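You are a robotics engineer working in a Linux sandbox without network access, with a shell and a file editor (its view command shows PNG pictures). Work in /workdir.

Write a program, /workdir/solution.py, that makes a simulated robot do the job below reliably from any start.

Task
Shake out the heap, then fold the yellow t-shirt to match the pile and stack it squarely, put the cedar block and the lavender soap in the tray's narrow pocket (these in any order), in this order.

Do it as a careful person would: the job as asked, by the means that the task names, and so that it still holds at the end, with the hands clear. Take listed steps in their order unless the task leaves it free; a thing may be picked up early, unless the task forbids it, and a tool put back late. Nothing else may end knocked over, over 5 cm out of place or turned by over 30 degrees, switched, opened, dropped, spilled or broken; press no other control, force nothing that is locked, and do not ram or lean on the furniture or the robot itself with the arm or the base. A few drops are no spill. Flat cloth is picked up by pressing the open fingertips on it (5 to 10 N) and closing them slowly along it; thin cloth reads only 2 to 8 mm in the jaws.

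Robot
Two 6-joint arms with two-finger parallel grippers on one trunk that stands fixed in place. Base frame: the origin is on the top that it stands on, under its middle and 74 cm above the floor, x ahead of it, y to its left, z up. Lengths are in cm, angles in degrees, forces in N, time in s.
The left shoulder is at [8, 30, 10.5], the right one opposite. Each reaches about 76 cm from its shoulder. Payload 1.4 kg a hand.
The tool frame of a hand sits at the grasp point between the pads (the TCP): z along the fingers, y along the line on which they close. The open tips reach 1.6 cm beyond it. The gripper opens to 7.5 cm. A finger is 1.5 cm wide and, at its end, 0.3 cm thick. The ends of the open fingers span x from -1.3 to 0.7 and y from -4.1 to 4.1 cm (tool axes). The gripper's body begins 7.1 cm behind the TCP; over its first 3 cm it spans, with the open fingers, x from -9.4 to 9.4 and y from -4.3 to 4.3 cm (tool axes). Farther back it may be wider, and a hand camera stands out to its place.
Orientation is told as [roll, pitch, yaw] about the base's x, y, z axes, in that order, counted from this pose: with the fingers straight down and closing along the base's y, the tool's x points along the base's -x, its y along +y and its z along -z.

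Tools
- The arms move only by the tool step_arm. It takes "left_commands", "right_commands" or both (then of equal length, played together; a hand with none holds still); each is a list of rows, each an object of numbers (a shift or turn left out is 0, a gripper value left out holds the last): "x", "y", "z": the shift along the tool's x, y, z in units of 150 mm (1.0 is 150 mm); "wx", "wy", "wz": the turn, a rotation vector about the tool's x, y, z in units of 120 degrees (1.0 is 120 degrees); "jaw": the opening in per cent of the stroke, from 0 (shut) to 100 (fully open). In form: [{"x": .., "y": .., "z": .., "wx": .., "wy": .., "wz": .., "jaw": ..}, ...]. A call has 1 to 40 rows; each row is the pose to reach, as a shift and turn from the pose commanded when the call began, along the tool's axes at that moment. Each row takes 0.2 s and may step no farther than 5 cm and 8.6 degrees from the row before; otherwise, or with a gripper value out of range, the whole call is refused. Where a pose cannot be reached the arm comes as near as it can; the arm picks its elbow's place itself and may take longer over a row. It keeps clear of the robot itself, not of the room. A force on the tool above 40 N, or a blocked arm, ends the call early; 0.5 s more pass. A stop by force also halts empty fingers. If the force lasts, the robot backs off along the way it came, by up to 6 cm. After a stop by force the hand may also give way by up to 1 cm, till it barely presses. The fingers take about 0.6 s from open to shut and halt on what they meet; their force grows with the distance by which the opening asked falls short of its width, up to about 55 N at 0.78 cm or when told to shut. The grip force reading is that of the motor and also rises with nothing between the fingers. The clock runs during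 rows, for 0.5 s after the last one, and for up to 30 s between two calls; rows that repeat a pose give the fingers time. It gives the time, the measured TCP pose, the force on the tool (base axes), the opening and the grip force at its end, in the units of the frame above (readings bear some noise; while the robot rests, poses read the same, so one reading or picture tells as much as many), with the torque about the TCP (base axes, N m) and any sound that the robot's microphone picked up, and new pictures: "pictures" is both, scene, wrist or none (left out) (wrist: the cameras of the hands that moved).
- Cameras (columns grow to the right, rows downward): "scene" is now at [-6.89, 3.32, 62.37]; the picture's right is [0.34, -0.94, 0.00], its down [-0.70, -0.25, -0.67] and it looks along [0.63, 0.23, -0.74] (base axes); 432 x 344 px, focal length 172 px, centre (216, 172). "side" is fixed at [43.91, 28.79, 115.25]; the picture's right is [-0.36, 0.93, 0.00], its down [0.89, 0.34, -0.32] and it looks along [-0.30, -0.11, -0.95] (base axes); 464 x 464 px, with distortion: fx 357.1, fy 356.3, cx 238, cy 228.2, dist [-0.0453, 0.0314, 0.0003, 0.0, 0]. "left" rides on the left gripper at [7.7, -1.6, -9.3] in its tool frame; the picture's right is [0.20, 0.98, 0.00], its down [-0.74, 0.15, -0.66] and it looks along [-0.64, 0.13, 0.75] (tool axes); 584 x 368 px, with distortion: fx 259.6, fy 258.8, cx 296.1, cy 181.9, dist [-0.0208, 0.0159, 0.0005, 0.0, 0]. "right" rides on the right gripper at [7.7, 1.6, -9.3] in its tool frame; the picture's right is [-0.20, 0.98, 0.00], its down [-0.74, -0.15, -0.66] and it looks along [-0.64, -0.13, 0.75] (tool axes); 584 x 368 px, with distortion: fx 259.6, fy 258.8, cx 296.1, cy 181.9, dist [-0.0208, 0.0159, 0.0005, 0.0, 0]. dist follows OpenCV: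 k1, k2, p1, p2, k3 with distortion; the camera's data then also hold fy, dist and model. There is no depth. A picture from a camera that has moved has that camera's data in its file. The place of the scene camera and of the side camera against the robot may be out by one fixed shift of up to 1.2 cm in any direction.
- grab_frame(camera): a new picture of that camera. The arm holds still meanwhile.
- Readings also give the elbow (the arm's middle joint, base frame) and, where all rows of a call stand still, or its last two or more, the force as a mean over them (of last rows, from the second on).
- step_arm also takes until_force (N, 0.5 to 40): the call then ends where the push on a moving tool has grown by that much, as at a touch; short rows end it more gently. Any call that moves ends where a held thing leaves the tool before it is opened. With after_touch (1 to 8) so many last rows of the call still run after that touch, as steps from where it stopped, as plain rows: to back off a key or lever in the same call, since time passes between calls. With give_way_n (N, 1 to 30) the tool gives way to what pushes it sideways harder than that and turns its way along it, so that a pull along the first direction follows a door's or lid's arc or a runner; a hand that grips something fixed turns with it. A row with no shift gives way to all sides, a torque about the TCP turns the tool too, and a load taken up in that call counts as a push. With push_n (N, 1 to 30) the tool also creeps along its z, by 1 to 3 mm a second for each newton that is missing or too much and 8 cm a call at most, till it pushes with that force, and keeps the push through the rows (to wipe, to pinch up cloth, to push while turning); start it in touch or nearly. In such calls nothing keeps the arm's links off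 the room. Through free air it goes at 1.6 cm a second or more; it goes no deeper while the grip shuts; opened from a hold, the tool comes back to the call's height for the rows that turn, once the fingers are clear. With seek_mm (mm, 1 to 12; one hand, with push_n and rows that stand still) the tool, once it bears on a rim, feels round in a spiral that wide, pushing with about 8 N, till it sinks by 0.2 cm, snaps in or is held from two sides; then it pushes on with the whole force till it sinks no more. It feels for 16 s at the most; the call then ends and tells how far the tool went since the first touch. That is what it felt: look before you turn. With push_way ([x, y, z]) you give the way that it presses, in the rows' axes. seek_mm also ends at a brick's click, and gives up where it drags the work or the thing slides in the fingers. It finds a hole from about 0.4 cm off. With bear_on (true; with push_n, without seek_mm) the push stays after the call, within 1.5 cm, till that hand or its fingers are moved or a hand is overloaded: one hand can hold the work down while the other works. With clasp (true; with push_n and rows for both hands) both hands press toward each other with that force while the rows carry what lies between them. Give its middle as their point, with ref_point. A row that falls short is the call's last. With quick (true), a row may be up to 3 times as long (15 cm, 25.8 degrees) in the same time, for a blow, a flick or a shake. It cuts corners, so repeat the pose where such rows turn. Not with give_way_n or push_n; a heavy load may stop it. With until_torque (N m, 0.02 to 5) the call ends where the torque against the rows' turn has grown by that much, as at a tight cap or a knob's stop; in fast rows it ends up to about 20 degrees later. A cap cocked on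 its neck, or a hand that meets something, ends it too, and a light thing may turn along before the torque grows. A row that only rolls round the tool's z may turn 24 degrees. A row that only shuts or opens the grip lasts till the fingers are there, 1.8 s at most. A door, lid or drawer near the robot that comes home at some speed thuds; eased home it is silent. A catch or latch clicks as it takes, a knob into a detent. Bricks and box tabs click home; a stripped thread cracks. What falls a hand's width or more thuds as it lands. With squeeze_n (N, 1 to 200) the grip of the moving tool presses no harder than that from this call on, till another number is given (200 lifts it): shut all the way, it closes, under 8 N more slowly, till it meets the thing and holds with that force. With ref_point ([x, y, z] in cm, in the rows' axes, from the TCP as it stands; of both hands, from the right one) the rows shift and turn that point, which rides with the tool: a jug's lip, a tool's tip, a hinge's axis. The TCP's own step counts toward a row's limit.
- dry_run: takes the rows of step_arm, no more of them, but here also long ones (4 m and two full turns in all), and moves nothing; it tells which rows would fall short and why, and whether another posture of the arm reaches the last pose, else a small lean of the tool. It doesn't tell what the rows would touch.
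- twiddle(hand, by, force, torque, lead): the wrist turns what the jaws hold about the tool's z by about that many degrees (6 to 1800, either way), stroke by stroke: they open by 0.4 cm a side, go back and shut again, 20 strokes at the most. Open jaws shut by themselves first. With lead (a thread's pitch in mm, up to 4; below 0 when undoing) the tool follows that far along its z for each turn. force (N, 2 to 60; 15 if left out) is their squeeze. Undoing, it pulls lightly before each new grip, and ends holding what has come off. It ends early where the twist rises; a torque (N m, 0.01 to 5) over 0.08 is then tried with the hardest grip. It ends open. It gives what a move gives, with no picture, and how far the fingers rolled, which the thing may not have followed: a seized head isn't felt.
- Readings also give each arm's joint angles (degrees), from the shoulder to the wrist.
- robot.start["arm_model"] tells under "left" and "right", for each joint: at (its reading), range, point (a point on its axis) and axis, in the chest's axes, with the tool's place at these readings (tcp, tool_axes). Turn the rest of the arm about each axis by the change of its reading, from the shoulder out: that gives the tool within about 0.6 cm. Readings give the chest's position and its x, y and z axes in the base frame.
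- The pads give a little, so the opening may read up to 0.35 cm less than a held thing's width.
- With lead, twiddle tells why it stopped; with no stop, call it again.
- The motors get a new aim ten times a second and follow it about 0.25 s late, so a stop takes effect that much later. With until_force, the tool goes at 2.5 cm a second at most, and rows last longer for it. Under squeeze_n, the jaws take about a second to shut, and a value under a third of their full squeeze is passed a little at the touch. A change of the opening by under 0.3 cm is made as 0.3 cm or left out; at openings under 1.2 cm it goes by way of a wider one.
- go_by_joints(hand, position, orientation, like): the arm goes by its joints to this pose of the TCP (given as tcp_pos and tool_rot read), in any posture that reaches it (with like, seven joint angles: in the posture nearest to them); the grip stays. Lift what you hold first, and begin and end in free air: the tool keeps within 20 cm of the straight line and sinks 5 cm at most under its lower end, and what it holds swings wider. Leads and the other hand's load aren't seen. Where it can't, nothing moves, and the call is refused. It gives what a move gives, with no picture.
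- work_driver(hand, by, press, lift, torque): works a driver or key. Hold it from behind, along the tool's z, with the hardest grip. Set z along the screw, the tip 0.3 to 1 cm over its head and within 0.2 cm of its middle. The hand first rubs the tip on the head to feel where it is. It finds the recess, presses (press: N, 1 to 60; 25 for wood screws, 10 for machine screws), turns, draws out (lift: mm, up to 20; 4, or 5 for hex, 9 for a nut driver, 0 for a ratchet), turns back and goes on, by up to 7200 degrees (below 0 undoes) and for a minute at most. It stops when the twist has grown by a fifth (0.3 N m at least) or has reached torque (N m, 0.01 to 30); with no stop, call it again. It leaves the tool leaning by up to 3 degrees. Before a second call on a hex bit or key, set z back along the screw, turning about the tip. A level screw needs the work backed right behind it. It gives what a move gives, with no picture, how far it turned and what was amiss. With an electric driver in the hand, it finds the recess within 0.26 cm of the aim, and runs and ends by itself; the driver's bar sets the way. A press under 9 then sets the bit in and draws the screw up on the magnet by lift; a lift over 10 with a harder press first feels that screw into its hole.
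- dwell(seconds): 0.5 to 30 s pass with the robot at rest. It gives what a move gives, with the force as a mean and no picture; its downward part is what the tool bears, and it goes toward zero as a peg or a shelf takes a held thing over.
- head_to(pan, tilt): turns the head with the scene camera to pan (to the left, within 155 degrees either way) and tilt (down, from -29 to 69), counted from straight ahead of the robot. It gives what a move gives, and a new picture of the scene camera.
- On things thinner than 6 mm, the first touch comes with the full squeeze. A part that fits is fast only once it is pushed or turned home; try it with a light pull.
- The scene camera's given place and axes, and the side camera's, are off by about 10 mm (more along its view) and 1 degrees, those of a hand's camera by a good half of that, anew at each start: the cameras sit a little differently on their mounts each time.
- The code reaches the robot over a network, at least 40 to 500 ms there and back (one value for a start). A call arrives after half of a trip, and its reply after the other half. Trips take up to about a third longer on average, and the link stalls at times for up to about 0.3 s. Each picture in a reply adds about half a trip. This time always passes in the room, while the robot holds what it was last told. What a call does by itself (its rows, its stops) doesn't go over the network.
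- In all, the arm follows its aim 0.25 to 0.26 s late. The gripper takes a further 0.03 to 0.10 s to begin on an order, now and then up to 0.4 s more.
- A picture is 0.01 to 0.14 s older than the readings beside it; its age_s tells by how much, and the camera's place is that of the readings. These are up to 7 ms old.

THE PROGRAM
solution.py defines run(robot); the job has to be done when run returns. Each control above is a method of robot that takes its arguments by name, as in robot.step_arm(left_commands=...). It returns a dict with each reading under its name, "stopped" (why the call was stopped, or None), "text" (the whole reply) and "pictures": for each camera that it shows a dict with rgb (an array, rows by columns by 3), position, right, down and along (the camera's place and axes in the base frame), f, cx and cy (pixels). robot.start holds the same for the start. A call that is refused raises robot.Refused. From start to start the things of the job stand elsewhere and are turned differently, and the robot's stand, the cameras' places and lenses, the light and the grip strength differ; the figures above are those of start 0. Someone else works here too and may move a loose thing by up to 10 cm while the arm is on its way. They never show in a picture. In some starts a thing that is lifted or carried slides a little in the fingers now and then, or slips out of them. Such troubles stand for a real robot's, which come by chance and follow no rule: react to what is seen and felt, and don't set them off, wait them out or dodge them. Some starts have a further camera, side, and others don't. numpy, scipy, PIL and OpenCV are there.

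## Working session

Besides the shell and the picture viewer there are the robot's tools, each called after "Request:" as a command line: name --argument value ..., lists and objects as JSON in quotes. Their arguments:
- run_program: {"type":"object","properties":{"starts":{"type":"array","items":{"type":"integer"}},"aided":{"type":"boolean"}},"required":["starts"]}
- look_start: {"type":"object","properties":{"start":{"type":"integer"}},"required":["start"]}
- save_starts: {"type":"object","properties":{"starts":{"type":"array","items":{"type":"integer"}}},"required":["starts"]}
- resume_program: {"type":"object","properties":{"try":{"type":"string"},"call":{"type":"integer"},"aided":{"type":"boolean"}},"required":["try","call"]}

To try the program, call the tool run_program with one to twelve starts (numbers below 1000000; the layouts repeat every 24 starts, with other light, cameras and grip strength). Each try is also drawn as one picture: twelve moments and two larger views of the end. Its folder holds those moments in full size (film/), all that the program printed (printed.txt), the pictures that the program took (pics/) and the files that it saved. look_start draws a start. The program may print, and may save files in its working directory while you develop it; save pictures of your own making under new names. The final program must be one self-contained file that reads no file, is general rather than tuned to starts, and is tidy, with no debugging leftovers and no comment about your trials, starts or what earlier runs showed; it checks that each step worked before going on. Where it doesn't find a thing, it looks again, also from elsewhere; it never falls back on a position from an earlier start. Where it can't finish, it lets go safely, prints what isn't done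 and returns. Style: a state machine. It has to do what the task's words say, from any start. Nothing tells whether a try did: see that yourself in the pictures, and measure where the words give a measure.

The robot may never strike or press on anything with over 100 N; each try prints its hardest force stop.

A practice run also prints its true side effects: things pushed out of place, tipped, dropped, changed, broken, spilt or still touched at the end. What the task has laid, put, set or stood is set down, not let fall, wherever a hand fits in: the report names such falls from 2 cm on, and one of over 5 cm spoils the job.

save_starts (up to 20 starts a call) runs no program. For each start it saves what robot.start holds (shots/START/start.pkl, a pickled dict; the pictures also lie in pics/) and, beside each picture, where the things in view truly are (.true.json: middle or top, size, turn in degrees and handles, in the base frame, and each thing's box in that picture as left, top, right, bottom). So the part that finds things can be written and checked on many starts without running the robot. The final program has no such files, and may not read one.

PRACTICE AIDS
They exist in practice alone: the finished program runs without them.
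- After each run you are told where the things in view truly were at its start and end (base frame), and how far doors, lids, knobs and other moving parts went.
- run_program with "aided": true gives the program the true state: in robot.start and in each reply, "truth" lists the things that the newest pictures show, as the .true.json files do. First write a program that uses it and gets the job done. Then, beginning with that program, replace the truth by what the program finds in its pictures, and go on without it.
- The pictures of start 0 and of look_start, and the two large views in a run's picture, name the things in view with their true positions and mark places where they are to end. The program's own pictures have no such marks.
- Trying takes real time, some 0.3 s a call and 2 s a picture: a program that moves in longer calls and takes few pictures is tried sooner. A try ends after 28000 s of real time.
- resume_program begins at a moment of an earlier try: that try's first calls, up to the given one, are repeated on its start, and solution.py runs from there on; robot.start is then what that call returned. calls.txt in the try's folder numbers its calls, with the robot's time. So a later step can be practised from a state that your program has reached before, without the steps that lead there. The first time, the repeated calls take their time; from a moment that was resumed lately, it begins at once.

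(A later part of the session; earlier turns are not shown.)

```bash
cd /workdir; cat src/a_head.py src/d_move.py
```

```text
"""Shake out and fold the yellow t-shirt, stack it on the pile, then stow the block and the soap.

Lengths are in cm and angles in degrees, in the robot's base frame.
"""
import re
from collections import Counter, namedtuple
from itertools import product

import cv2
import numpy as np
from scipy import ndimage
from scipy.optimize import least_squares
from scipy.spatial.transform import Rotation, Slerp

HANDS = ("left", "right")
SIDE = {"left": 1, "right": -1}
THINGS = {"block": (5.0, 3.2, 2.0), "soap": (5.6, 3.4, 2.0)}    # length, width and height


class Trouble(Exception):
    """A step did not give the result that the next one needs."""


def vec(*values):
    return np.array(values, float)


def unit(v):
    return np.asarray(v, float) / (np.linalg.norm(v) + 1e-9)


def bearing(v):
    return float(np.degrees(np.arctan2(v[1], v[0])))


def heading(angle):
    return vec(np.cos(np.radians(angle)), np.sin(np.radians(angle)))


def left_of(v):
    return vec(-v[1], v[0])


def wrapped(angle, period=360):
    return (angle + period / 2) % period - period / 2


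# ---------------------------------------------------------------- arms
# A pose is (x, y, z, yaw, pitch, roll). With pitch the fingers point ahead along the yaw's heading and
# both tips stay level; with roll they point to the left of it, along the line on which they close.

DOWN = np.diag([-1.0, 1, -1])
SHOULDER = {hand: vec(6, 30 * SIDE[hand], 10.5) for hand in HANDS}
UPPER_ARM, FOREARM, WRIST, HAND, CRANK = 26.4, 25.22, 7.4, 16.63, 4.4
JOINT_RANGE = vec(-148, -88, 10, -74, 2, -118), vec(173, 118, 161, 101.7, 178, 118)
REST, SAG = vec(39.7, 29.5, 12), 0.8                    # where the left TCP is as it reads, but for this sag
ERROR_SPREAD = vec(0.6, 0.5, 0.5, 2.5, 1.7, 2.7, 0.3, 0.3, 0.5, 0.35, 0.35, 0.35)   # six joints, then the camera's mount
TIPS = 1.6                                              # how far the fingertips reach beyond the TCP


def pose(place, z, yaw=0.0, pitch=0.0, roll=0.0):
    return vec(place[0], place[1], z, yaw, pitch, roll)


def posture(hand, place, axes):
    """The six joint angles, in radians, that bring the tool to a place with these axes."""
    x, z = axes[..., 0], axes[..., 2]
    wrist = place - CRANK * x - HAND * z - SHOULDER[hand]
    swing = np.arctan2(wrist[..., 1], wrist[..., 0])
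    cos, sin = np.cos(swing), np.sin(swing)
    dip = wrapped(np.arctan2(z[..., 0] * cos + z[..., 1] * sin, z[..., 2]) - np.pi / 2, 2 * np.pi) + np.pi / 2
    out, up = np.hypot(wrist[..., 0], wrist[..., 1]) - 2 - WRIST * np.sin(dip), wrist[..., 2] - WRIST * np.cos(dip)
    elbow = np.arccos(np.clip((out ** 2 + up ** 2 - UPPER_ARM ** 2 - FOREARM ** 2) / (2 * UPPER_ARM * FOREARM), -1, 1))
    lift = np.arctan2(out, up) - np.arctan2(FOREARM * np.sin(elbow), UPPER_ARM + FOREARM * np.cos(elbow))
    aside = np.pi / 2 + np.arcsin(np.clip(z[..., 1] * cos - z[..., 0] * sin, -1, 1))
    unrolled = np.stack([cos * np.cos(dip), sin * np.cos(dip), -np.sin(dip)], -1)
    roll = np.arctan2((x * np.cross(z, unrolled)).sum(-1), (x * unrolled).sum(-1))
    return np.stack([swing, lift, elbow, dip - lift - elbow, aside, roll], -1)


def tool_at(hand, joints):
    """The tool's place and axes at these joint angles."""
    swing, lift, elbow, bend, aside, roll = np.moveaxis(joints, -1, 0)[..., None]
    way = lambda dip: np.concatenate([np.sin(dip) * np.cos(swing), np.sin(dip) * np.sin(swing), np.cos(dip)], -1)
    dip, level = lift + elbow + bend, way(0 * lift + np.pi / 2)
    wrist = SHOULDER[hand] + 2 * level + UPPER_ARM * way(lift) + FOREARM * way(lift + elbow) + WRIST * way(dip)
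    z = np.sin(aside) * way(dip) - np.cos(aside) * np.cross((0, 0, 1), level)
    x = np.cos(roll) * way(dip + np.pi / 2) + np.sin(roll) * np.cross(z, way(dip + np.pi / 2))
    return wrist + CRANK * x + HAND * z, np.stack([x, np.cross(z, x), z], -1)


def deviation(hand, place, axes, offsets):
    """The shift and the turn from where the tool reads to where it is, when the joints are off by these angles."""
    def change(joints, offsets):
        (read, read_axes), (true, true_axes) = tool_at(hand, joints), tool_at(hand, joints + np.radians(offsets))
        return true - read, true_axes @ np.swapaxes(read_axes, -1, -2)

    rest = REST * (1, SIDE[hand], 1)
    farther = np.linalg.norm((place - SHOULDER[hand])[..., :2], axis=-1) - np.linalg.norm((rest - SHOULDER[hand])[:2])
    shift, turn = change(posture(hand, place, axes), offsets + np.multiply.outer(farther, (0, 0.02, 0, 0, 0, 0)))
    return shift - change(posture(hand, rest, DOWN), offsets)[0] - (0, 0, SAG), turn


def hand_picture(hand, tool, data, errors):
    """A hand camera's picture from its true place, given the tool's pose as read and the arm's errors."""
    shift, turn = deviation(hand, *tool, errors[:6])
    axes = {name: turn @ data[name] for name in ("right", "down", "along")}
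    return Picture({**data, **axes, "position": tool[0] + shift + turn @ (data["position"] - tool[0])}, errors[6:])


def arm_errors(hand, sights):
    """The errors that best explain these sights of known places: (tool, picture's data, places, pixels)."""
    def misses(errors):
        return np.concatenate([(hand_picture(hand, tool, data, errors).pixels(places) - pixels).ravel()
                               for tool, data, places, pixels in sights] + [errors / ERROR_SPREAD])

    start = least_squares(misses, np.zeros(12), loss="soft_l1", f_scale=3).x
    return least_squares(misses, start, loss="cauchy", f_scale=3).x


def joint_margin(hand, place, axes):
    """By how many degrees the arm's joints stay inside their range; negative where it cannot reach."""
    joints = np.degrees(posture(hand, place, axes)) * (-SIDE[hand], 1, 1, 1, 1, 1)
    return np.minimum(joints - JOINT_RANGE[0], JOINT_RANGE[1] - joints).min(-1)


def plain_axes(poses):
    return Rotation.from_euler("ZYX", np.asarray(poses)[..., 3:] * (1, -1, 1), degrees=True).as_matrix() @ DOWN


def tool_axes(hand, poses):
    """The tool's axes for each pose, leaning away from the shoulder as far as reaching it takes."""
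    away = poses[:, :2] - SHOULDER[hand][:2]
    pivot = np.c_[away[:, 1], -away[:, 0], np.zeros(len(poses))] / np.linalg.norm(away, axis=1)[:, None]
    upright, leans = plain_axes(poses), np.radians(np.arange(0, 110, 3.0))
    trials = Rotation.from_rotvec((pivot[:, None] * leans[:, None]).reshape(-1, 3)).as_matrix()
    spare = joint_margin(hand, poses[:, None, :3], trials.reshape(len(poses), -1, 3, 3) @ upright[:, None]) - 3
    first = np.where((spare >= 0).any(1), (spare >= 0).argmax(1), spare.argmax(1))
    rows, before = np.arange(len(poses)), np.maximum(first - 1, 0)
    back = np.clip(spare[rows, first] / (spare[rows, first] - spare[rows, before] + 1e-9), 0, 1)
    lean = leans[first] - back * (leans[first] - leans[before])
    return Rotation.from_rotvec(pivot * lean[:, None]).as_matrix() @ upright


def by_tips(hand, wanted):
    """The pose that brings the fingertips, rather than the TCP, over the wanted place."""
    return wanted - np.r_[TIPS * tool_axes(hand, wanted[None])[0, :2, 2], 0, 0, 0, 0]


def row_between(start, end):
    shift = start[1].T @ (end[0] - start[0]) / 15
    turn = np.degrees(Rotation.from_matrix(start[1].T @ end[1]).as_rotvec()) / 120
    return dict(zip(("x", "y", "z", "wx", "wy", "wz"), map(float, np.r_[shift, turn])))


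class Arms:
    """Keeps track of what each hand was last told, since all rows count from that."""

    def __init__(self, robot):
        self.robot, self.reading = robot, robot.start
        self.errors = {hand: np.zeros(12) for hand in HANDS}
        self.aim = {hand: self.measured(hand) for hand in HANDS}
        self.pose = {hand: self.measured_pose(hand) for hand in HANDS}
        self.unsure = set(HANDS)

    def measured(self, hand):
        axes = Rotation.from_euler("xyz", self.reading[hand + "_tool_rot"], degrees=True).as_matrix() @ DOWN
        return np.array(self.reading[hand + "_tcp_pos"], float), axes

    def measured_pose(self, hand):
        roll, pitch, yaw = self.reading[hand + "_tool_rot"]
        return np.r_[self.reading[hand + "_tcp_pos"], yaw, -pitch, roll] + self.correction(hand, *self.measured(hand))

    def correction(self, hand, place, axes):
        """What a pose as read lacks in place and yaw. Heights still leave out the sag that all poses share."""
        shift, turn = deviation(hand, place, axes, self.errors[hand][:6])
        yaw = Rotation.from_matrix(turn).as_rotvec(degrees=True)[..., 2:]
        return np.concatenate([shift + (0, 0, SAG), yaw * (1, 0, 0)], -1)

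    def aims(self, hand, poses):
        """The places and axes to ask for, so that the tool comes to these poses."""
        poses = np.array(poses, float)
        poses -= self.correction(hand, poses[:, :3], tool_axes(hand, poses))
        return poses[:, :3], tool_axes(hand, poses)

    def picture(self, hand):
        return hand_picture(hand, self.measured(hand), self.reading["pictures"][hand], self.errors[hand])

    def opening(self, hand):
        return self.reading[hand + "_opening"]

    def call(self, name, **arguments):
        self.reading = {**self.reading, "stopped": None, **getattr(self.robot, name)(**arguments)}
        return self.reading

    def step(self, rows, **options):
        """Plays one call of (place, axes, jaw) rows for each hand.

        A row that falls short is the call's last: gives how many rows ran, and by how much that one fell short.
        """
        commands = {hand + "_commands": [dict(row_between(self.aim[hand], row), **row[2]) for row in rows[hand]]
                    for hand in rows}
        reply = self.call("step_arm", **commands, **options)
        short = re.findall(r"(\w+) hand out of reach.*?row (\d+).*?short by ([\d.]+) cm and ([\d.]+)", reply["text"])
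        count = min([int(row) for _, row, _, _ in short] + [len(one) for one in rows.values()])
        for hand in rows:
            self.aim[hand] = rows[hand][count - 1][:2]
            if reply["stopped"] or hand + " hand out of reach" in reply["text"]:
                self.aim[hand] = self.measured(hand)
                self.unsure.add(hand)
        return count, np.inf if reply["stopped"] else max([0] + [float(cm) + float(turn) / 10 for _, _, cm, turn in short])

    def settle(self, hand):
        """In free air: sets the hand's aim outright, after a call has left it in doubt."""
        (place,), (axes,) = self.aims(hand, [self.pose[hand]])
        angles = Rotation.from_matrix(axes @ DOWN).as_euler("xyz", degrees=True)
        reply = self.call("go_by_joints", hand=hand, position=place.tolist(), orientation=angles.tolist())
        if reply["stopped"]:
            self.aim[hand], self.pose[hand] = self.measured(hand), self.measured_pose(hand)
            raise Trouble("the %s arm was stopped" % hand)
        self.aim[hand] = place, axes
        self.unsure.discard(hand)

    def can_reach(self, ways):
        """Whether the hands can pass through these poses without meeting the robot."""
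        commands = {hand + "_commands": [row_between(self.aim[hand], row) for row in zip(*self.aims(hand, way))]
                    for hand, way in ways.items()}
        return "fall short" not in self.robot.dry_run(**commands)["text"]


class Motion:
    """A way for one or both hands, built leg by leg and then played."""

    def __init__(self, arms, hands):
        self.arms, self.grip, self.quick = arms, {hand: {} for hand in hands}, False
        self.pose = {hand: arms.pose[hand] for hand in hands}
        self.last = {hand: arms.aim[hand] for hand in hands}
        self.rows = {hand: [] for hand in hands}

    def jaw(self, cm, hands=HANDS):
        self.grip.update({hand: {"jaw": float(np.clip(cm / 0.075, 0, 100))} for hand in self.grip if hand in hands})
        return self

    def to(self, poses, speed=24):
        """On to these poses, at so many cm a second at the most."""
        step, turn = speed / 5, np.radians(8.3 if speed < 25 else min(speed / 2.5, 24))
        self.quick |= speed >= 25
        places, turns, effort = {}, {}, 1e-6
        for hand in self.rows:
            way = np.linspace(self.pose[hand], poses.get(hand, self.pose[hand]), 25)
            points, axes = self.arms.aims(hand, way[1:])
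            places[hand] = np.vstack([self.last[hand][0], points])
            turns[hand] = Rotation.from_matrix(np.concatenate([[self.last[hand][1]], axes]))
            effort = np.maximum(effort, np.linalg.norm(np.diff(places[hand], axis=0), axis=1) / step)
            effort = np.maximum(effort, (turns[hand][:-1].inv() * turns[hand][1:]).magnitude() / turn)
            self.pose[hand] = way[-1]
        run = np.r_[0, np.cumsum(effort)]
        marks = np.linspace(0, run[-1], int(np.ceil(run[-1])) + 1)[1:]
        for hand in self.rows:
            stops = np.stack([np.interp(marks, run, places[hand][:, i]) for i in range(3)], -1)
            self.rows[hand] += [(*row, self.grip[hand]) for row in zip(stops, Slerp(run, turns[hand])(marks).as_matrix())]
            self.last[hand] = self.rows[hand][-1][:2]
        return self

    def travel(self, poses):
        """On through free air, giving the arms' own shoulders a wide berth."""
        bends = {}
        for hand, end in poses.items():
            start = self.pose[hand]
            share = (SHOULDER[hand][1] - start[1]) / (end[1] - start[1] + 1e-9)
            bend = start + share * (end - start)
            if 0 < share < 1 and bend[0] < 25:
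                bends[hand] = np.r_[25, bend[1], max(bend[2], 11), bend[3:]]
        if bends:
            self.to({hand: bends.get(hand, (self.pose[hand] + end) / 2) for hand, end in poses.items()}, 50)
        return self.to(poses, 50)

    def by(self, x=0.0, y=0.0, z=0.0, speed=24):
        return self.to({hand: self.pose[hand] + (x, y, z, 0, 0, 0) for hand in self.rows}, speed)

    def wait(self, rows):
        """Rows that all but stand still, so that each takes its usual time whatever the fingers do."""
        for hand, (place, axes) in self.last.items():
            self.rows[hand] += [(place + (0, 0, 0.06 * (i % 2)), axes, self.grip[hand]) for i in range(rows - 1, -1, -1)]
        return self

    def shut(self, rows):
        """Fingers that rub on cloth close slowly, and stay where they are when the call ends."""
        for hand, (place, axes) in self.jaw(0).last.items():
            self.rows[hand].append((place, axes, self.grip[hand]))
        return self.wait(rows)

    def play(self, pictures=None, slack=1.0, **options):
        """Tells whether the hands got to the end with no stop, and no row falling short by more than the slack."""
        done, count = 0, len(next(iter(self.rows.values())))
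        while done < count:
            options.update({"quick": True} if self.quick else {})
            options.update({"pictures": pictures} if pictures and done + 40 >= count else {})
            ran, short = self.arms.step({hand: rows[done:done + 40] for hand, rows in self.rows.items()}, **options)
            if short > slack:
                self.arms.pose.update({hand: self.arms.measured_pose(hand) for hand in self.rows})
                return False
            done, self.quick = done + ran, self.quick or short > 0
        self.arms.pose.update(self.pose)
        return True
```

```bash
cd /workdir; cat src/b_see.py src/c_shape.py; cat dev/stub_main.py dev/wrap.py dev/gapcheck.py
```

```text
# ---------------------------------------------------------------- pictures

# Colours as (log red/green, log blue/green), counted from the table's own colour.
TINTS = {"shirt": (0.29, -0.57), "block": (0.58, -0.15), "soap": (0.19, 0.33), "pile": (0.23, 0.38),
         "tray": (0.2, 0.08)}
PLATE_X, PLATE_Y, PLATE_Z = (2.6, 9.3), 20.0, 0.2     # inner ends of the arms' mounting plates
PLATE_HOLES = np.array([(x, y, 0.1) for y in (21, 25) for x in (4, 8)])
Box = namedtuple("Box", "middle yaw size contrast")    # size: along the yaw's heading and across it


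class Picture:
    """A camera picture with its pose; `mount` is a correction (shift, turn) in the camera's axes."""

    def __init__(self, data, mount=np.zeros(6)):
        self.data = data
        axes = np.array([data["right"], data["down"], data["along"]], float).T
        self.position = np.array(data["position"], float) + axes @ mount[:3]
        self.axes = axes @ Rotation.from_rotvec(np.radians(mount[3:])).as_matrix()
        self.matrix = np.array([[data["f"], 0, data["cx"]], [0, data.get("fy", data["f"]), data["cy"]], [0, 0, 1]])
        self.distortion = np.array(data.get("dist", np.zeros(5)), float)

    def pixels(self, points):
        x, y, z = np.moveaxis((np.asarray(points, float) - self.position) @ self.axes, -1, 0)
        z = np.maximum(z, 1e-3)
        x, y = np.clip(x / z, -3, 3), np.clip(y / z, -3, 3)
        k1, k2, p1, p2, k3 = self.distortion
        r = x * x + y * y
        gain = 1 + r * (k1 + r * (k2 + r * k3))
        x, y = x * gain + 2 * p1 * x * y + p2 * (r + 2 * x * x), y * gain + p1 * (r + 2 * y * y) + 2 * p2 * x * y
        return np.stack([x, y], -1) * self.matrix.diagonal()[:2] + self.matrix[:2, 2]

    def rays(self, pixels):
        flat = cv2.undistortPoints(np.array(pixels, float).reshape(-1, 1, 2), self.matrix, self.distortion)[:, 0]
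        return np.c_[flat, np.ones(len(flat))] @ self.axes.T

    def places(self, pixels, z):
        rays = self.rays(pixels)
        return self.position[:2] + rays[:, :2] * ((z - self.position[2]) / rays[:, 2])[:, None]


class Plan:
    """A picture redrawn from above on the level z: rows run along x, columns along y."""

    def __init__(self, picture, xs, ys, z, table_tint=(0, 0), cell=0.25):
        self.origin, self.cell, self.z, self.eye = vec(xs[0], ys[0]), cell, z, picture.position
        self.x, self.y = np.meshgrid(np.arange(*xs, cell), np.arange(*ys, cell), indexing="ij")
        u, v = np.moveaxis(picture.pixels(np.dstack([self.x, self.y, 0 * self.x + z])).astype(np.float32), -1, 0)
        rgb = np.asarray(picture.data["rgb"], np.float32)
        self.seen = (u > 1) & (v > 1) & (u < rgb.shape[1] - 2) & (v < rgb.shape[0] - 2)
        self.rgb = cv2.remap(cv2.GaussianBlur(rgb, (0, 0), 0.5), u, v, cv2.INTER_LINEAR, None, cv2.BORDER_REPLICATE)
        red, self.light, blue = np.moveaxis(np.log(self.rgb + 6), -1, 0)
        self.red, self.blue = red - self.light - table_tint[0], blue - self.light - table_tint[1]

    def points(self, mask):
        return np.c_[self.x[mask], self.y[mask]]

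    def sample(self, field, points):
        cells = np.moveaxis((np.asarray(points, float) - self.origin) / self.cell, -1, 0)
        return ndimage.map_coordinates(np.asarray(field, np.float32), cells, order=1, mode="nearest")

    def smooth(self, field, cm):
        return cv2.GaussianBlur(np.asarray(field, np.float32), (0, 0), cm / self.cell)

    def disc(self, radius):
        return cv2.getStructuringElement(cv2.MORPH_ELLIPSE, (2 * round(radius / self.cell) + 1,) * 2)

    def opened(self, mask, radius):
        return cv2.morphologyEx(mask.astype(np.uint8), cv2.MORPH_OPEN, self.disc(radius)) > 0

    def closed(self, mask, radius):
        return cv2.morphologyEx(mask.astype(np.uint8), cv2.MORPH_CLOSE, self.disc(radius)) > 0

    def area(self, mask):
        return mask.sum() * self.cell ** 2

    def blobs(self, mask, least):
        """The connected parts of a mask that are at least so large, largest first."""
        count, labels, stats, _ = cv2.connectedComponentsWithStats(mask.astype(np.uint8))
        order = sorted(range(1, count), key=lambda i: -stats[i, cv2.CC_STAT_AREA])
        return [labels == i for i in order if stats[i, cv2.CC_STAT_AREA] * self.cell ** 2 >= least]

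    def outline(self, mask):
        contours, _ = cv2.findContours(mask.astype(np.uint8), cv2.RETR_EXTERNAL, cv2.CHAIN_APPROX_NONE)
        return max(contours, key=len)[:, 0, ::-1] * self.cell + self.origin

    def likeness(self, name, spread=22):
        """What share of the way from the table's colour to the named one each place shows."""
        tint = vec(*TINTS[name])
        along = (self.red * tint[0] + self.blue * tint[1]) / (tint @ tint)
        off = wrapped(np.degrees(np.arctan2(self.blue, self.red)) - bearing(tint))
        return np.clip(along, 0, 1) * (self.seen & (np.abs(off) < spread))

    def box(self, field, middle, yaw, size, heights, reach, swing, give=0.0):
        """Fits an upright box to where `field` is high, within a reach and a swing of the guess.

        Its sides may give by so much from the size. Gives middle, yaw, size and the contrast at the sides.
        """
        steps = np.arange(-round(reach * 10), round(reach * 10) + 1) / 10
        allowed = np.abs(steps[:, None] + steps) <= give + 0.01
        fits = []
        for turn in yaw + np.linspace(-swing, swing, 25):
            drops = []
            for side in range(4):
                normal, half, breadth = heading(turn + 90 * side), size[side % 2] / 2, size[1 - side % 2] / 2
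                z = heights[int((self.eye[:2] - middle) @ normal < half)]
                rim = middle + (half + steps)[:, None, None] * normal + np.linspace(-0.75, 0.75, 14)[:, None] * breadth * left_of(normal)
                rim = self.eye[:2] + (rim - self.eye[:2]) * (self.eye[2] - self.z) / (self.eye[2] - z)
                drops.append(sum(self.sample(field, rim - d * normal) - self.sample(field, rim + d * normal) for d in (0.2, 0.5)).mean(1) / 2)
            pairs = [np.where(allowed, drops[axis][:, None] + drops[axis + 2], -9) for axis in (0, 1)]
            moved = np.array([steps[list(np.unravel_index(pair.argmax(), pair.shape))] for pair in pairs])
            shift = (moved[:, 0] - moved[:, 1]) / 2
            fits.append(Box(middle + shift[0] * heading(turn) + shift[1] * heading(turn + 90), turn,
                            size + moved.sum(1), sum(pair.max() for pair in pairs) / 4))
        return max(fits, key=lambda fit: fit.contrast)

    def frame(self, lines, middle, yaw, reach, swing):
        """Fits a frame of thin bright lines, within a reach and a swing of the guess: (middle, yaw, contrast).

        `lines` gives the offsets of those that cross the yaw's heading, and of those that run along it.
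        """
        steps, fits = np.arange(-reach, reach, 0.1), []
        for turn in yaw + np.arange(-swing, swing + 0.1, 0.5):
            place, contrast = middle, 0
            for axis, offsets in enumerate(lines):
                normal = heading(turn + 90 * axis)
                run = np.linspace(-0.8, 0.8, 30)[:, None] * max(lines[1 - axis]) * left_of(normal)
                at = place + np.add.outer(steps, offsets)[..., None, None] * normal + run
                sides = [self.sample(self.light, at) - self.sample(self.light, at + d * normal) for d in (-0.7, 0.7)]
                ridges = np.clip(np.minimum(*sides) + sum(sides) / 4, -0.05, 0.3).mean((1, 2))
                place, contrast = place + steps[ridges.argmax()] * normal, contrast + ridges.max() / 2
            fits.append(Box(place, turn, None, contrast))
        return max(fits, key=lambda fit: fit.contrast)

    def greenest(self):
        """The table's colour, where it fills a good part of the plan."""
        red, blue = self.smooth(self.red, 0.5)[self.seen], self.smooth(self.blue, 0.5)[self.seen]
        bare = red < np.percentile(red, 20) + 0.05
        return vec(np.median(red[bare]), np.median(blue[bare]))


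def fit_line(u, v, keep=0.7):
    """v = a + b u through the points that agree best; gives (a, b) and those points."""
    chosen = np.abs(v - np.median(v)) <= np.quantile(np.abs(v - np.median(v)), keep)
    for _ in range(5):
        b, a = np.polyfit(u[chosen], v[chosen], 1)
        miss = np.abs(v - a - b * u)
        chosen = miss <= max(np.quantile(miss, keep), 0.15)
    return (a, b), chosen


def plate_end(picture, tint, side):
    """The pixel of the middle of a mounting plate's inner end."""
    plan = Plan(picture, (-5, 17), sorted((side * 12, side * 32)), PLATE_Z, tint, cell=0.1)
    bare = plan.light - 1.5 * np.clip(plan.red + plan.blue, -0.1, 0.35)
    middle, half = vec(np.mean(PLATE_X), side * PLATE_Y), np.ptp(PLATE_X) / 2
    shifts = np.stack(np.meshgrid(*[np.arange(-4.5, 4.5, 0.1)] * 2), -1).reshape(-1, 1, 2)
    end = [(x, 0) for x in np.linspace(0.6 - half, half - 0.6, 12)]
    edges = [(end, (0, -side))] + [([(s * half, side * y) for y in np.linspace(0.6, 4, 8)], (s, 0)) for s in (1, -1)]
    score = 0
    for points, normal in edges:
        at, step = middle + shifts + points, 0.25 * vec(*normal)
        score = score + np.sqrt(np.maximum((plan.sample(bare, at + step) - plan.sample(bare, at - step)).mean(1), 0))
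    return picture.pixels(np.r_[middle + shifts[score.argmax(), 0], PLATE_Z])


def plate_holes(picture, side):
    """The places and the pixels of those screw holes in a mounting plate that a hand's camera shows."""
    plan, holes = Plan(picture, (-4, 16), sorted((side * 14, side * 32)), 0.1, cell=0.1), PLATE_HOLES * (1, side, 1)
    light = plan.smooth(plan.light, 0.12)
    spots = np.clip(light - cv2.morphologyEx(light, cv2.MORPH_OPEN, plan.disc(0.6)), 0, 0.35) * plan.seen
    middle, shifts = holes[:, :2].mean(0), np.stack(np.meshgrid(*[np.arange(-6, 6, 0.15)] * 2), -1).reshape(-1, 1, 2)
    trials = np.vstack([middle + shifts + scale * (holes[:, :2] - middle) @ np.array([heading(turn), heading(turn + 90)])
                        for turn in range(-9, 10, 3) for scale in (0.93, 1, 1.07)])
    found = []
    for hole, place in zip(holes, trials[np.sqrt(plan.sample(plan.smooth(spots, 0.2), trials)).sum(1).argmax()]):
        weights = np.maximum(spots - 0.08, 0) * (np.hypot(plan.x - place[0], plan.y - place[1]) < 0.65)
        if plan.area(weights) > 0.015:
            found.append((hole, picture.pixels([np.average(field, weights=weights) for field in (plan.x, plan.y)] + [hole[2]])))
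    return [np.array(column) for column in zip(*found)] if len(found) > 2 else None


def table_edge(picture, tint, axis, sign, span):
    """Pixels on a straight edge of the table: the front one (axis 0, sign 1) or the right one (1, -1)."""
    plan = Plan(picture, (-16, 76), (-76, 34), 0, tint)
    table = np.hypot(plan.smooth(plan.red, 0.4), plan.smooth(plan.blue, 0.4)) < 0.13
    normal, along = sign * np.eye(2)[axis], np.arange(*span, 0.5)
    lines = np.stack(np.meshgrid(np.arange(28, 70, 0.25), np.arange(-0.07, 0.071, 0.01)), -1).reshape(-1, 2)
    rims = (lines[:, :1] + lines[:, 1:] * along)[..., None] * normal + along[:, None] * np.eye(2)[1 - axis]
    drops = plan.sample(plan.light, rims - 0.7 * normal) - plan.sample(plan.light, rims + 0.7 * normal)
    drops = np.clip(drops, 0, 0.8) * plan.sample(table & plan.seen, rims - 1.5 * normal)
    best = drops.sum(1).argmax()
    rim, steps = rims[best][drops[best] > 0.5 * drops[best].max()], np.arange(-1.2, 1.21, 0.1)
    falls = np.maximum(-np.diff(plan.sample(np.exp(plan.light), rim[:, None] + steps[:, None] * normal)), 0) ** 2
    rim = rim + (falls @ (steps[1:] - 0.05) / (falls.sum(1) + 1e-6))[:, None] * normal
    rim = rim[fit_line(rim[:, 1 - axis], rim[:, axis])[1]]
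    return picture.pixels(np.c_[rim, np.zeros(len(rim))])


def calibrate(data):
    """From a view of the table: the head camera's mounting error, the table's colour, front x and right y."""
    picture = Picture(data)
    tint = Plan(picture, (-6, 32), (-19, 19), 0).greenest()
    ends = [plate_end(picture, tint, side) for side in (1, -1)]
    front, right = table_edge(picture, tint, 0, 1, (-34, 30)), table_edge(picture, tint, 1, -1, (-12, 48))

    def misses(mount):
        trial = Picture(data, mount)
        plates = trial.places(ends, PLATE_Z) - [(np.mean(PLATE_X), side * PLATE_Y) for side in (1, -1)]
        xs, ys = trial.places(front, 0)[:, 0], trial.places(right, 0)[:, 1]
        return np.r_[plates.ravel() / 0.12, (xs - xs.mean()) / (0.04 * len(xs) ** 0.5),
                     (ys - ys.mean()) / (0.06 * len(ys) ** 0.5), mount / [0.7, 0.7, 1.1, 0.7, 0.7, 0.7]]

    mount = least_squares(misses, np.zeros(6)).x
    picture = Picture(data, mount)
    return mount, tint, picture.places(front, 0)[:, 0].mean(), picture.places(right, 0)[:, 1].mean()


# ---------------------------------------------------------------- outlines

def resampled(outline, step=0.25):
    """A closed outline as evenly spaced, lightly smoothed points that run anticlockwise."""
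    if cv2.contourArea(outline.astype(np.float32), oriented=True) < 0:
        outline = outline[::-1]
    ring = ndimage.gaussian_filter1d(outline, 1.2, axis=0, mode="wrap")
    ring = np.vstack([ring, ring[:1]])
    run = np.r_[0, np.cumsum(np.linalg.norm(np.diff(ring, axis=0), axis=1))]
    return np.stack([np.interp(np.arange(0, run[-1], step), run, ring[:, i]) for i in (0, 1)], -1)


def corners(ring, arm=2.5, least=35):
    """The outward corners of a resampled outline: (point, outward direction, bend)."""
    n = int(arm / 0.25)
    before, after = ring - np.roll(ring, n, 0), np.roll(ring, -n, 0) - ring
    bend = wrapped(np.degrees(np.arctan2(after[:, 1], after[:, 0]) - np.arctan2(before[:, 1], before[:, 0])))
    peaks = np.flatnonzero((bend == ndimage.maximum_filter1d(bend, n, mode="wrap")) & (bend > least))
    return [(ring[i], unit(unit(before[i]) - unit(after[i])), bend[i]) for i in peaks]


def opposite_tips(ring, eye):
    """Two sharp corners far apart, left one first. What lies behind a heap counts less: it may be the heap's top."""
    found, middle = corners(ring), ring.mean(0)
    away = unit(middle - eye[:2])

    def merit(a, b):
        behind = sum(max(0, (p - middle) @ away) for p in (a[0], b[0]))
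        return np.linalg.norm(a[0] - b[0]) + 0.06 * (min(a[2], 90) + min(b[2], 90)) - 0.35 * behind

    pairs = [(a, b) for a in found for b in found if a[0][1] > b[0][1] + 6]
    if not pairs:
        raise Trouble("the shirt shows no corners to take")
    return max(pairs, key=lambda pair: merit(*pair))


def side_line(points, normal, span):
    """The straight edge that bounds these points towards `normal`, within a span to the left of it: (normal, offset)."""
    along, out = points @ left_of(normal), points @ normal
    stations = [s for s in np.arange(*span, 0.5) if (np.abs(along - s) < 0.25).any()]
    if len(stations) < 6:
        raise Trouble("an edge of the shirt is not in view")
    (a, b), _ = fit_line(np.array(stations), np.array([out[np.abs(along - s) < 0.25].max() for s in stations]))
    return unit(normal - b * left_of(normal)), a / np.hypot(1, b)


def hull_moments(points):
    """The middle, the stretch (two numbers for its amount and direction) and the area of the points' hull."""
    m = cv2.moments(cv2.convexHull(np.float32(points)))
    area = m["m00"] + 1e-9
    return vec(m["m10"], m["m01"]) / area, vec(m["mu20"] - m["mu02"], 2 * m["mu11"]) / area, area


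def small_things(plan, name, where):
    """What looks like the named thing, on any of its faces: (misfit, middle, yaw of its length), the best first."""
    like = plan.likeness(name, 20) * (plan.light > np.median(plan.light[plan.seen]) - 0.8) * where
    tinted, found = (plan.likeness(name, 90) > 0.5) & where, []
    signs = np.array([(a, b, c) for a in (-0.5, 0.5) for b in (-0.5, 0.5) for c in (-0.5, 0.5)])
    for part in plan.blobs(plan.closed(like > 0.5, 1.2), 5):
        part = ndimage.binary_fill_holes(part | tinted & (cv2.dilate(part.astype(np.uint8), plan.disc(0.75)) > 0))
        middle, stretch, area = hull_moments(plan.points(part))
        slant, fits = (middle - plan.eye[:2]) / (plan.eye[2] - plan.z), []
        for odds, order in ((0, [0, 1, 2]), (0.7, [0, 2, 1]), (0.9, [1, 2, 0])):
            length, width, height = vec(*THINGS[name])[order]
            scale = (plan.eye[2] - plan.z) / (plan.eye[2] - height / 2)
            for yaw in range(0, 180, 2):
                model = hull_moments(scale * signs @ [length * heading(yaw), width * heading(yaw + 90), height * slant])
                misfit = np.linalg.norm(model[1] - stretch) + 2 * abs(np.log(area / model[2])) + 2 * (1 - like[part].mean())
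                fits.append((odds + misfit, middle - (height / 2 - plan.z) * slant, yaw))
        found.append(min(fits, key=lambda fit: fit[0]))
    return sorted(found, key=lambda thing: thing[0])
import sys; sys.path.insert(0,'/workdir/dev')
from wrap import *
SET=dict()
VAR=[{}]*12
@safe
def run(robot):
    G,R=load(robot); V=G['V']; V.update(VAR[number()//24%12]); log(V)
    for f in ('gapcheck',): exec(compile(open('/workdir/dev/%s.py'%f).read(),f,'exec'),G)
    init=G['Job'].__init__
    def start(job,robot): init(job,robot); job.__dict__.update({k:G['np'].array(v) for k,v in SET.items()})
    G['Job'].__init__=start
    G['run'](R)
"""Development harness: logs calls and truth, takes side pictures."""
import glob,os,time,traceback,builtins,numpy as np
def log(*a):
    with open('log.txt','a') as f: builtins.print(*a,file=f)
def number(): return int(os.getcwd().split('start')[-1].split('_')[0])
class Logged:
    def __init__(s,r,side=True): s.r=r;s.start=r.start;s.Refused=r.Refused;s.n=0;s.t0=time.time();s.side=side;s.truth={};s.take(r.start);s.job=None
    def take(s,r):
        for t in r.get('truth') or []:
            if t['name']!='folded t-shirt' or t['centre'][2]>2.5: s.truth[t['name']]=t
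    def __getattr__(s,name):
        def f(**k):
            r=getattr(s.r,name)(**k); s.n+=1; s.take(r)
            import sys; fr=sys._getframe(1); names=[]
            while fr:
                if isinstance(fr.f_locals.get('self'),s.Job) and not fr.f_code.co_name.startswith('<'): names.append(fr.f_code.co_name)
                fr=fr.f_back
            if name=='dry_run':
                pass
                if 'fall short' in r['text']: log('   dry',' / '.join(l[:110] for l in r['text'].replace('hand would fall short','').replace('the arm would meet','').split('\n') if 'row' in l))
                return r
            line=f"[{s.n}] {name[:4]} {'/'.join(names[::-1])} t={r.get('time_s')} real={time.time()-s.t0:.0f}"+(' STOP:'+str(r['stopped']) if r.get('stopped') else '')
            for h in('left','right'):
                if k.get(h+'_commands') or k.get('hand')==h:
                    line+=f" | {h[0]} {np.round(r[h+'_tcp_pos'],1).tolist()} {np.round(r[h+'_tool_rot']).astype(int).tolist()} F{np.round(r[h+'_contact_force']).astype(int).tolist()} o{r[h+'_opening']} g{r[h+'_finger_force']:.0f}"
            if name!='grab_frame': log(line.replace(', ',','))
            for l in r.get('text','').split('\n'):
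                if l and (not l.startswith(('taken','time_s','left','right','chest','head','stop')) or ' hand ' in l): log('   >',l[:260])
            if s.side and 'scene' in r['pictures'] and s.n>4 and names[-1] not in('survey','clear_area'):
                r2=s.r.grab_frame(camera='side'); s.n+=1; s.take(r2)
                t=s.truth.get('yellow t-shirt')
                if t: log('   shirt',str([t.get('own_corners'),'neck',t.get('neck'),'open',t.get('lies_open'),'top',t.get('top_z')]).replace(' ',''))
            return r
        return f
def load(robot,**k):
    G={}
    for f in sorted(glob.glob('/workdir/src/[a-z]_*.py')): exec(compile(open(f).read(),f,'exec'),G)
    G['print']=log
    if type(robot).__name__=='M2': robot.patch(G)
    R=Logged(robot,**k); R.Job=G['Job']; return G,R
def safe(f):
    def g(robot):
        try: f(robot)
        except Exception as e: log(traceback.format_exc()); builtins.print('EXC',repr(e)[:200])
    return g
exec(open('/workdir/dev/bulk.py').read())
_step=Arms.step
def step(self, rows, **o):
    n=len(next(iter(rows.values())))
    B=[bulk(h,*(map(np.array,zip(*[r[:2] for r in rows[h]])) if h in rows else (np.tile(self.aim[h][0],(n,1)),np.tile(self.aim[h][1],(n,1,1))))) for h in HANDS]
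    g=room(*B); own=np.minimum(*[np.minimum(room(b[:,14:],b[:,:7]),room(b,POLE)) for b in B])
    if g.min()<3 or own.min()<0.5: print('   gap %.1f row %d own %.1f row %d of %d'%(g.min(),g.argmin(),own.min(),own.argmin(),n))
    return _step(self,rows,**o)
Arms.step=step
```

```bash
cd /workdir/dev; cat states.py final.py errs.sh lg.sh ed.py; cat mock2.py | head -120
```

```text
"""states.py RUN state[:k],state.. starts... -> out/a.png ; side picture after the k-th (default last) scene picture of a state. env S (scale), X, Y (ranges), Z, T (transpose), N"""
import sys,glob,re,os
from cam import *
run,names=sys.argv[1],sys.argv[2].split(',');E=os.environ.get;S=float(E('S',4.6));X=eval(E('X','4,54'));Y=eval(E('Y','-30,28'))
def pics(s):
    d=glob.glob(f'/workdir/runs/{run}_start{s}')[0]; F=sorted(glob.glob(d+'/pics/*_side.png'))[1:]; out=[]; last=None
    for l in open(d+'/log.txt'):
        m=re.match(r'\[\d+\] \w+ (\S+)',l)
        if m: last=m[1]
        if l.startswith('   shirt') and len(out)<len(F): out.append((last,F[len(out)]))
    return out
rows=[]
for s in sys.argv[3:]:
    P=pics(s); row=[]
    for n in names:
        n,_,k=n.partition(':'); c=[f for st,f in P if st.split('/')[0]==n and 'far_view' not in st and not st.endswith('/look')]
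        try: f=c[int(k or -1)]
        except IndexError: f=None
        a=ortho(load(f),xr=X,yr=Y,s=S,gridl=False,z=float(E('Z',0))) if f else np.zeros((10,10,3),np.uint8)
        if f: cv2.putText(a,f'{s} {n} {f.split("/")[-1][:3]}',(3,14),0,.45,(0,255,255),1)
        row.append(a)
    rows.append(row)
L=sum(rows,[]) ; n=int(E('N',0)) or len(names)
cv2.imwrite('/workdir/out/a.png',grid(L,n))
"""final.py RUN starts.. -> out/a.png : last side picture in the tray's frame, pile outline (from the first picture) in red"""
import sys,glob,os,json
from cam import *
G={}
for f in sorted(glob.glob('/workdir/src/[a-d]_*.py')): exec(compile(open(f).read(),f,'exec'),G)
globals().update({k:v for k,v in G.items() if k not in('load','grid')})
LINES=(-17.2,-11.2,17.2),(-12.45,12.45)
def tray(c,guess,yaw,reach=7):
    p=Plan(Picture(c),(-15,60),(-35,95),2.6); return p.frame(LINES,np.array(guess),yaw,reach,14)
def local(c,t,z,S=10):
    a=np.arange(-20,20,1/S); b=np.arange(15,-15,-1/S); A,B=np.meshgrid(a,b)
    P=t.middle+A[...,None]*heading(t.yaw)+B[...,None]*heading(t.yaw+90)
    uv=project(c,np.dstack([P,0*A+z])).astype(np.float32)
    return cv2.remap(np.ascontiguousarray(c['rgb'][:,:,::-1]),uv[...,0],uv[...,1],cv2.INTER_CUBIC),A,B
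L=[]
for s in sys.argv[2:]:
    d=f'/workdir/runs/{sys.argv[1]}_start{s}'; F=sorted(glob.glob(d+'/pics/*_side.png'))
    T=json.load(open(f'/workdir/shots/{int(s)%24}/pics/000_side.true.json'))['things']
    tr=[t for t in T if t['name']=='drawer tray'][0]; pl=max([t for t in T if t['name']=='folded t-shirt'],key=lambda t:t['centre'][2])
    yaw=wrapped(tr['yaw']-90,180); off=np.array(pl['centre'][:2])-tr['centre'][:2]; off=np.array([off@heading(yaw),off@heading(yaw+90)]); py=wrapped(pl['yaw']-tr['yaw'],180)
    best=None
    for f in F[::-1][:int(os.environ.get('BACK',1))]:
        c=load(f)
        t=max([tray(c,tr['centre'][:2],yaw),tray(c,(28,-4),-88)],key=lambda t:t.contrast)
        if best is None or t.contrast>best[0].contrast: best=t,c
    t,c=best
    im,A,B=local(c,t,5.6); l=np.log(im.astype(float)+6); m=((l[...,1]-l[...,0]>0.45)&(l[...,2]-l[...,1]>0.03)&(l[...,2]-l[...,1]<0.5)).astype(np.uint8)
    m=cv2.morphologyEx(m,cv2.MORPH_OPEN,np.ones((5,5))); n,lab,st,_=cv2.connectedComponentsWithStats(m)
    txt=''
    if n>1:
        m=ndimage.binary_fill_holes(lab==1+st[1:,4].argmax()); P=np.c_[A[m],B[m]]-off; u=P@heading(py); v=P@heading(py+90)
        q=lambda x:np.quantile(x,(.003,.997))
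        e=np.r_[q(u)-(-11.45,11.45),q(v)-(-9.45,9.45)]*(-1,1,-1,1)
        txt='collar%+.1f fold%+.1f R%+.1f L%+.1f %.1fx%.1f f%.2f'%(*e,np.ptp(q(u)),np.ptp(q(v)),m.sum()/100/np.ptp(q(u))/np.ptp(q(v)))
    box=np.array([off+a*11.45*heading(py)+b*9.45*heading(py+90) for a,b in((1,1),(1,-1),(-1,-1),(-1,1))])
    cv2.polylines(im,[np.int32(np.c_[(box[:,0]+20)*10,(15-box[:,1])*10])],True,(0,0,255),1)
    cv2.putText(im,s,(3,14),0,.5,(0,255,255),1); cv2.putText(im,txt,(3,294),0,.42,(0,0,0),3); cv2.putText(im,txt,(3,294),0,.42,(255,255,255),1); print(s,txt,'tray',t.middle.round(1),t.yaw,'was',tr['centre'][:2],yaw); L.append(im)
cv2.imwrite('/workdir/out/a.png',grid(L,3))
#!/bin/bash
# errs.sh RUN : troubles per start
for d in /workdir/runs/$1_start*; do echo "== ${d##*start}: $(grep -h '^[a-z_]*: \|STOP\|leant\|Trace\|Not done\|thud' $d/log.txt | sed 's/.*step \([a-z_\/]*\) .*STOP:stopped in row [0-9]* /\1 STOP/; s/(the readings.*//; s/; the commanded.*//' | cut -c1-110 | uniq -c | sed 's/^ *1 //; s/^ *//' | tr '\n' '|')"; done
#!/bin/bash
# lg.sh RUN START PATTERN [lines] : log from the first match on
grep -v "^   shirt\|\] head\|recover" /workdir/runs/$1_start$2/log.txt | sed -n "/$3/,\$p" | sed 's/ t=[0-9.]* real=[0-9]*//; s/array//g; s/np.float[0-9]*//g; s/size=None, //; s/\(\.[0-9]\)[0-9]*/\1/g; s/(the readings are from after the stop)//; s/; the commanded pose is now the measured one//; s/ hand out of reach, approached as far as the arm can: row [0-9]*//; s/the arm would meet //; s/  */ /g' | cut -c1-${W:-240} | head -${4:-12}
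import re
class Ed:
    def __init__(s,f='/workdir/src/e_job.py'): s.f=f; s.s=open(f).read()
    def rep(s,a,b):
        assert s.s.count(a)>=1,a
        s.s=s.s.replace(a,b,1)
    def method(s,name,new):
        m=re.search(r'    def %s\(.*?(?=\n\n    def |\n\n    # ----|\n\n\n\S|\n\Z)'%name,s.s,re.S); assert m,name
        s.s=s.s[:m.start()]+new.strip('\n')+s.s[m.end():]
    def func(s,name,new):
        m=re.search(r'(?<=\n)def %s\(.*?(?=\n\n\n\S|\n\Z)'%name,s.s,re.S); assert m,name
        s.s=s.s[:m.start()]+new.strip('\n')+s.s[m.end():]
    def save(s): open(s.f,'w').write(s.s)
"""Mock with drawn pictures: python3 mock2.py START  (checks logic, row limits, reach)"""
import sys; sys.path.insert(0,'/workdir/dev')
from mock import *
import cv2, cam
def shape(state,front):
    hx=min(front-5,37)
    if state=='spread': return [(hx,20.6),(hx,-10.6),(hx-18,-10.6),(hx-18,-17),(hx-24,-15),(hx-24,24),(hx-18,26),(hx-18,20.6)]
    if state=='fold_near': return [(15,23.5),(15,-3),(9,-6),(9,-13),(15,-16),(26,-19),(36,-19),(46,-16),(54,-13),(52,-6),(46.3,-3),(46.3,23.5)]
    if state=='draw_in': return [(21,23.5),(21,-17),(26,-19),(36,-19),(46,-16),(54,-13),(52,-6),(46.3,-3),(46.3,23.5)]
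    g=float(np.clip(front-36,11.5,17)); dy=float(os.environ.get('DY',0))-3.5; a=min(18,front-19.9)+float(os.environ.get('DX',0))
    if state=='fold_far': return [(g,20+dy),(g,-20+dy),(g+5,-22+dy),(g+15,-22+dy),(g+25,-19+dy),(g+34,-12+dy),(g+29,-4+dy),(g+25.3,-4.5+dy),(g+25.3,20+dy)]
    strip=lambda g,h:[(g,h+dy),(g,-20+dy),(g+4,-22+dy),(g+15,-22+dy),(g+19,-20+dy),(g+19,h+dy)]
    if state=='draw_out': return strip(g,20)
    if state=='fold_half': return strip(a,20)
    if state in('fetch_tray','draw_up'): return strip(a,-1)
    if state in('stack','square_up'): return strip(a+1.5,-1)
class M2(Mock):
    def __init__(s,i):
        Mock.__init__(s,i); s.pic=cam.load('/workdir/runs/009_start13/pics/003_scene.png')
    def patch(s,G):
        J=G['Job']; Box=G['Box']; view=J.view; T={t['name']:t for t in s.start['truth']}
        tray=[t for n,t in T.items() if n=='drawer tray'][0]; s.tray=np.r_[tray.get('centre',tray.get('top'))[:2],2.]; s.things={'block':np.array([30,-20.]),'soap':np.array([20,-22.])}
        def v(job,*a,**k):
            fr=sys._getframe(1);names=[]
            while fr:
                if fr.f_locals.get('self') is job: names.append(fr.f_code.co_name)
                fr=fr.f_back
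            poly=shape('draw_out' if names[-1]=='fold_far' and job.visits['fold_far']>1 else names[-1],job.front); job.look()
            if poly:
                P=G['Picture'](s.pic,job.mount); im=s.pic['rgb'].copy()
                col=im[tuple(P.pixels([20,-12,0])[::-1].astype(int))].astype(float)
                cv2.fillPoly(im,[P.pixels([(10,40,0),(52,40,0),(52,-40,0),(10,-40,0)]).astype(np.int32)],col.tolist())
                cv2.fillPoly(im,[(P.pixels(np.c_[poly,np.full(len(poly),.5)])*8).astype(np.int32)],np.clip(col*np.exp([.29,0,-.57])*1.2,0,255).tolist(),shift=3)
                job.arms.reading=dict(job.arms.reading,pictures={'scene':dict(s.pic,rgb=im)})
            return view(job,*a,**k)
        J.view=v
        if os.environ.get('FRONT'):
            cal=G['calibrate']; G['calibrate']=lambda d:(lambda r:(r[0],r[1],float(os.environ['FRONT']),r[3]))(cal(d))
        J.find_pile=lambda job,*a,**k: np.array([3.4,0])
        def ft(job):
            far=job.tray is None or job.tray[1]>35
            job.far_view(2.6) if far else job.look()
            job.tray=s.tray.copy()
        J.find_tray=ft
        slide=J.slide_tray
        def sl(job,places): slide(job,places); s.tray=np.array(places[-1],float)
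        J.slide_tray=sl
        J.find=lambda job,name:(s.things[name],20)
        put=J.put
        def pt(job,hand,place,yaws): put(job,hand,place,yaws); s.things[s.held]=np.array(place,float)
        J.put=pt
        def small(plan,name,where): return [(0,sys._getframe(1).f_locals['spot'],20)]
        G['small_things']=small; G['plate_holes']=lambda *a:None
        take=J.take
        def tk(job,hand,name,*a,**k):
            s.held=name
            try: return take(job,hand,name,*a,**k)
            except G['Trouble'] as e:
                if 'missed' not in str(e): raise
                return 90 if k.get('by_ends') else 0
        J.take=tk
        s.rec=[]; step=G['Arms'].step
        def st(arms,rows,**o):
            fr=sys._getframe(1);names=[]
            while fr:
                if type(fr.f_locals.get('self')) is J: names.append(fr.f_code.co_name)
                fr=fr.f_back
            for i in range(len(next(iter(rows.values())))): s.rec.append(('/'.join(names[::-1][:2]),[(rows[h][i] if h in rows else arms.aim[h])[:2] for h in G['HANDS']]))
            return step(arms,rows,**o)
        G['Arms'].step=st
        G['Plan'].greenest=lambda p,g=G['Plan'].greenest: g(p) if p.seen.any() else np.zeros(2)
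    def reply(s,pics=()):
        s.st['stopped']=None
        r=Mock.reply(s,[p for p in pics if p!='scene'])
        if 'scene' in pics: r['pictures']['scene']=s.pic
        return r
    def grab_frame(s,camera): return {'pictures':s.reply([camera])['pictures'],'text':''}
    def step_arm(s,**k):
        r=Mock.step_arm(s,**k); r['left_finger_force']=r['right_finger_force']=50; return r
    def dry_run(s,**k): return {'text':'ok'}
if __name__=='__main__':
    i=int(sys.argv[1]);d=f'/tmp/mock_start{i}';os.makedirs(d,exist_ok=True);os.chdir(d)
    if os.path.exists('log.txt'): os.remove('log.txt')
    m=M2(i);runpy.run_path(sys.argv[2] if len(sys.argv)>2 else '/workdir/solution.py')['run'](m);print('mock time',m.st['time_s'])
    if os.environ.get('REC'): pickle.dump(m.rec,open(os.environ['REC'],'wb'))
```

```bash
cd /workdir/dev; S=4.2 N=6 X=4,60 Y=-32,32 python3 states.py 038 shake_out,spread 25 27 28 31 34 35 37 39 42 44 50 67
```

```text
(no output)
```

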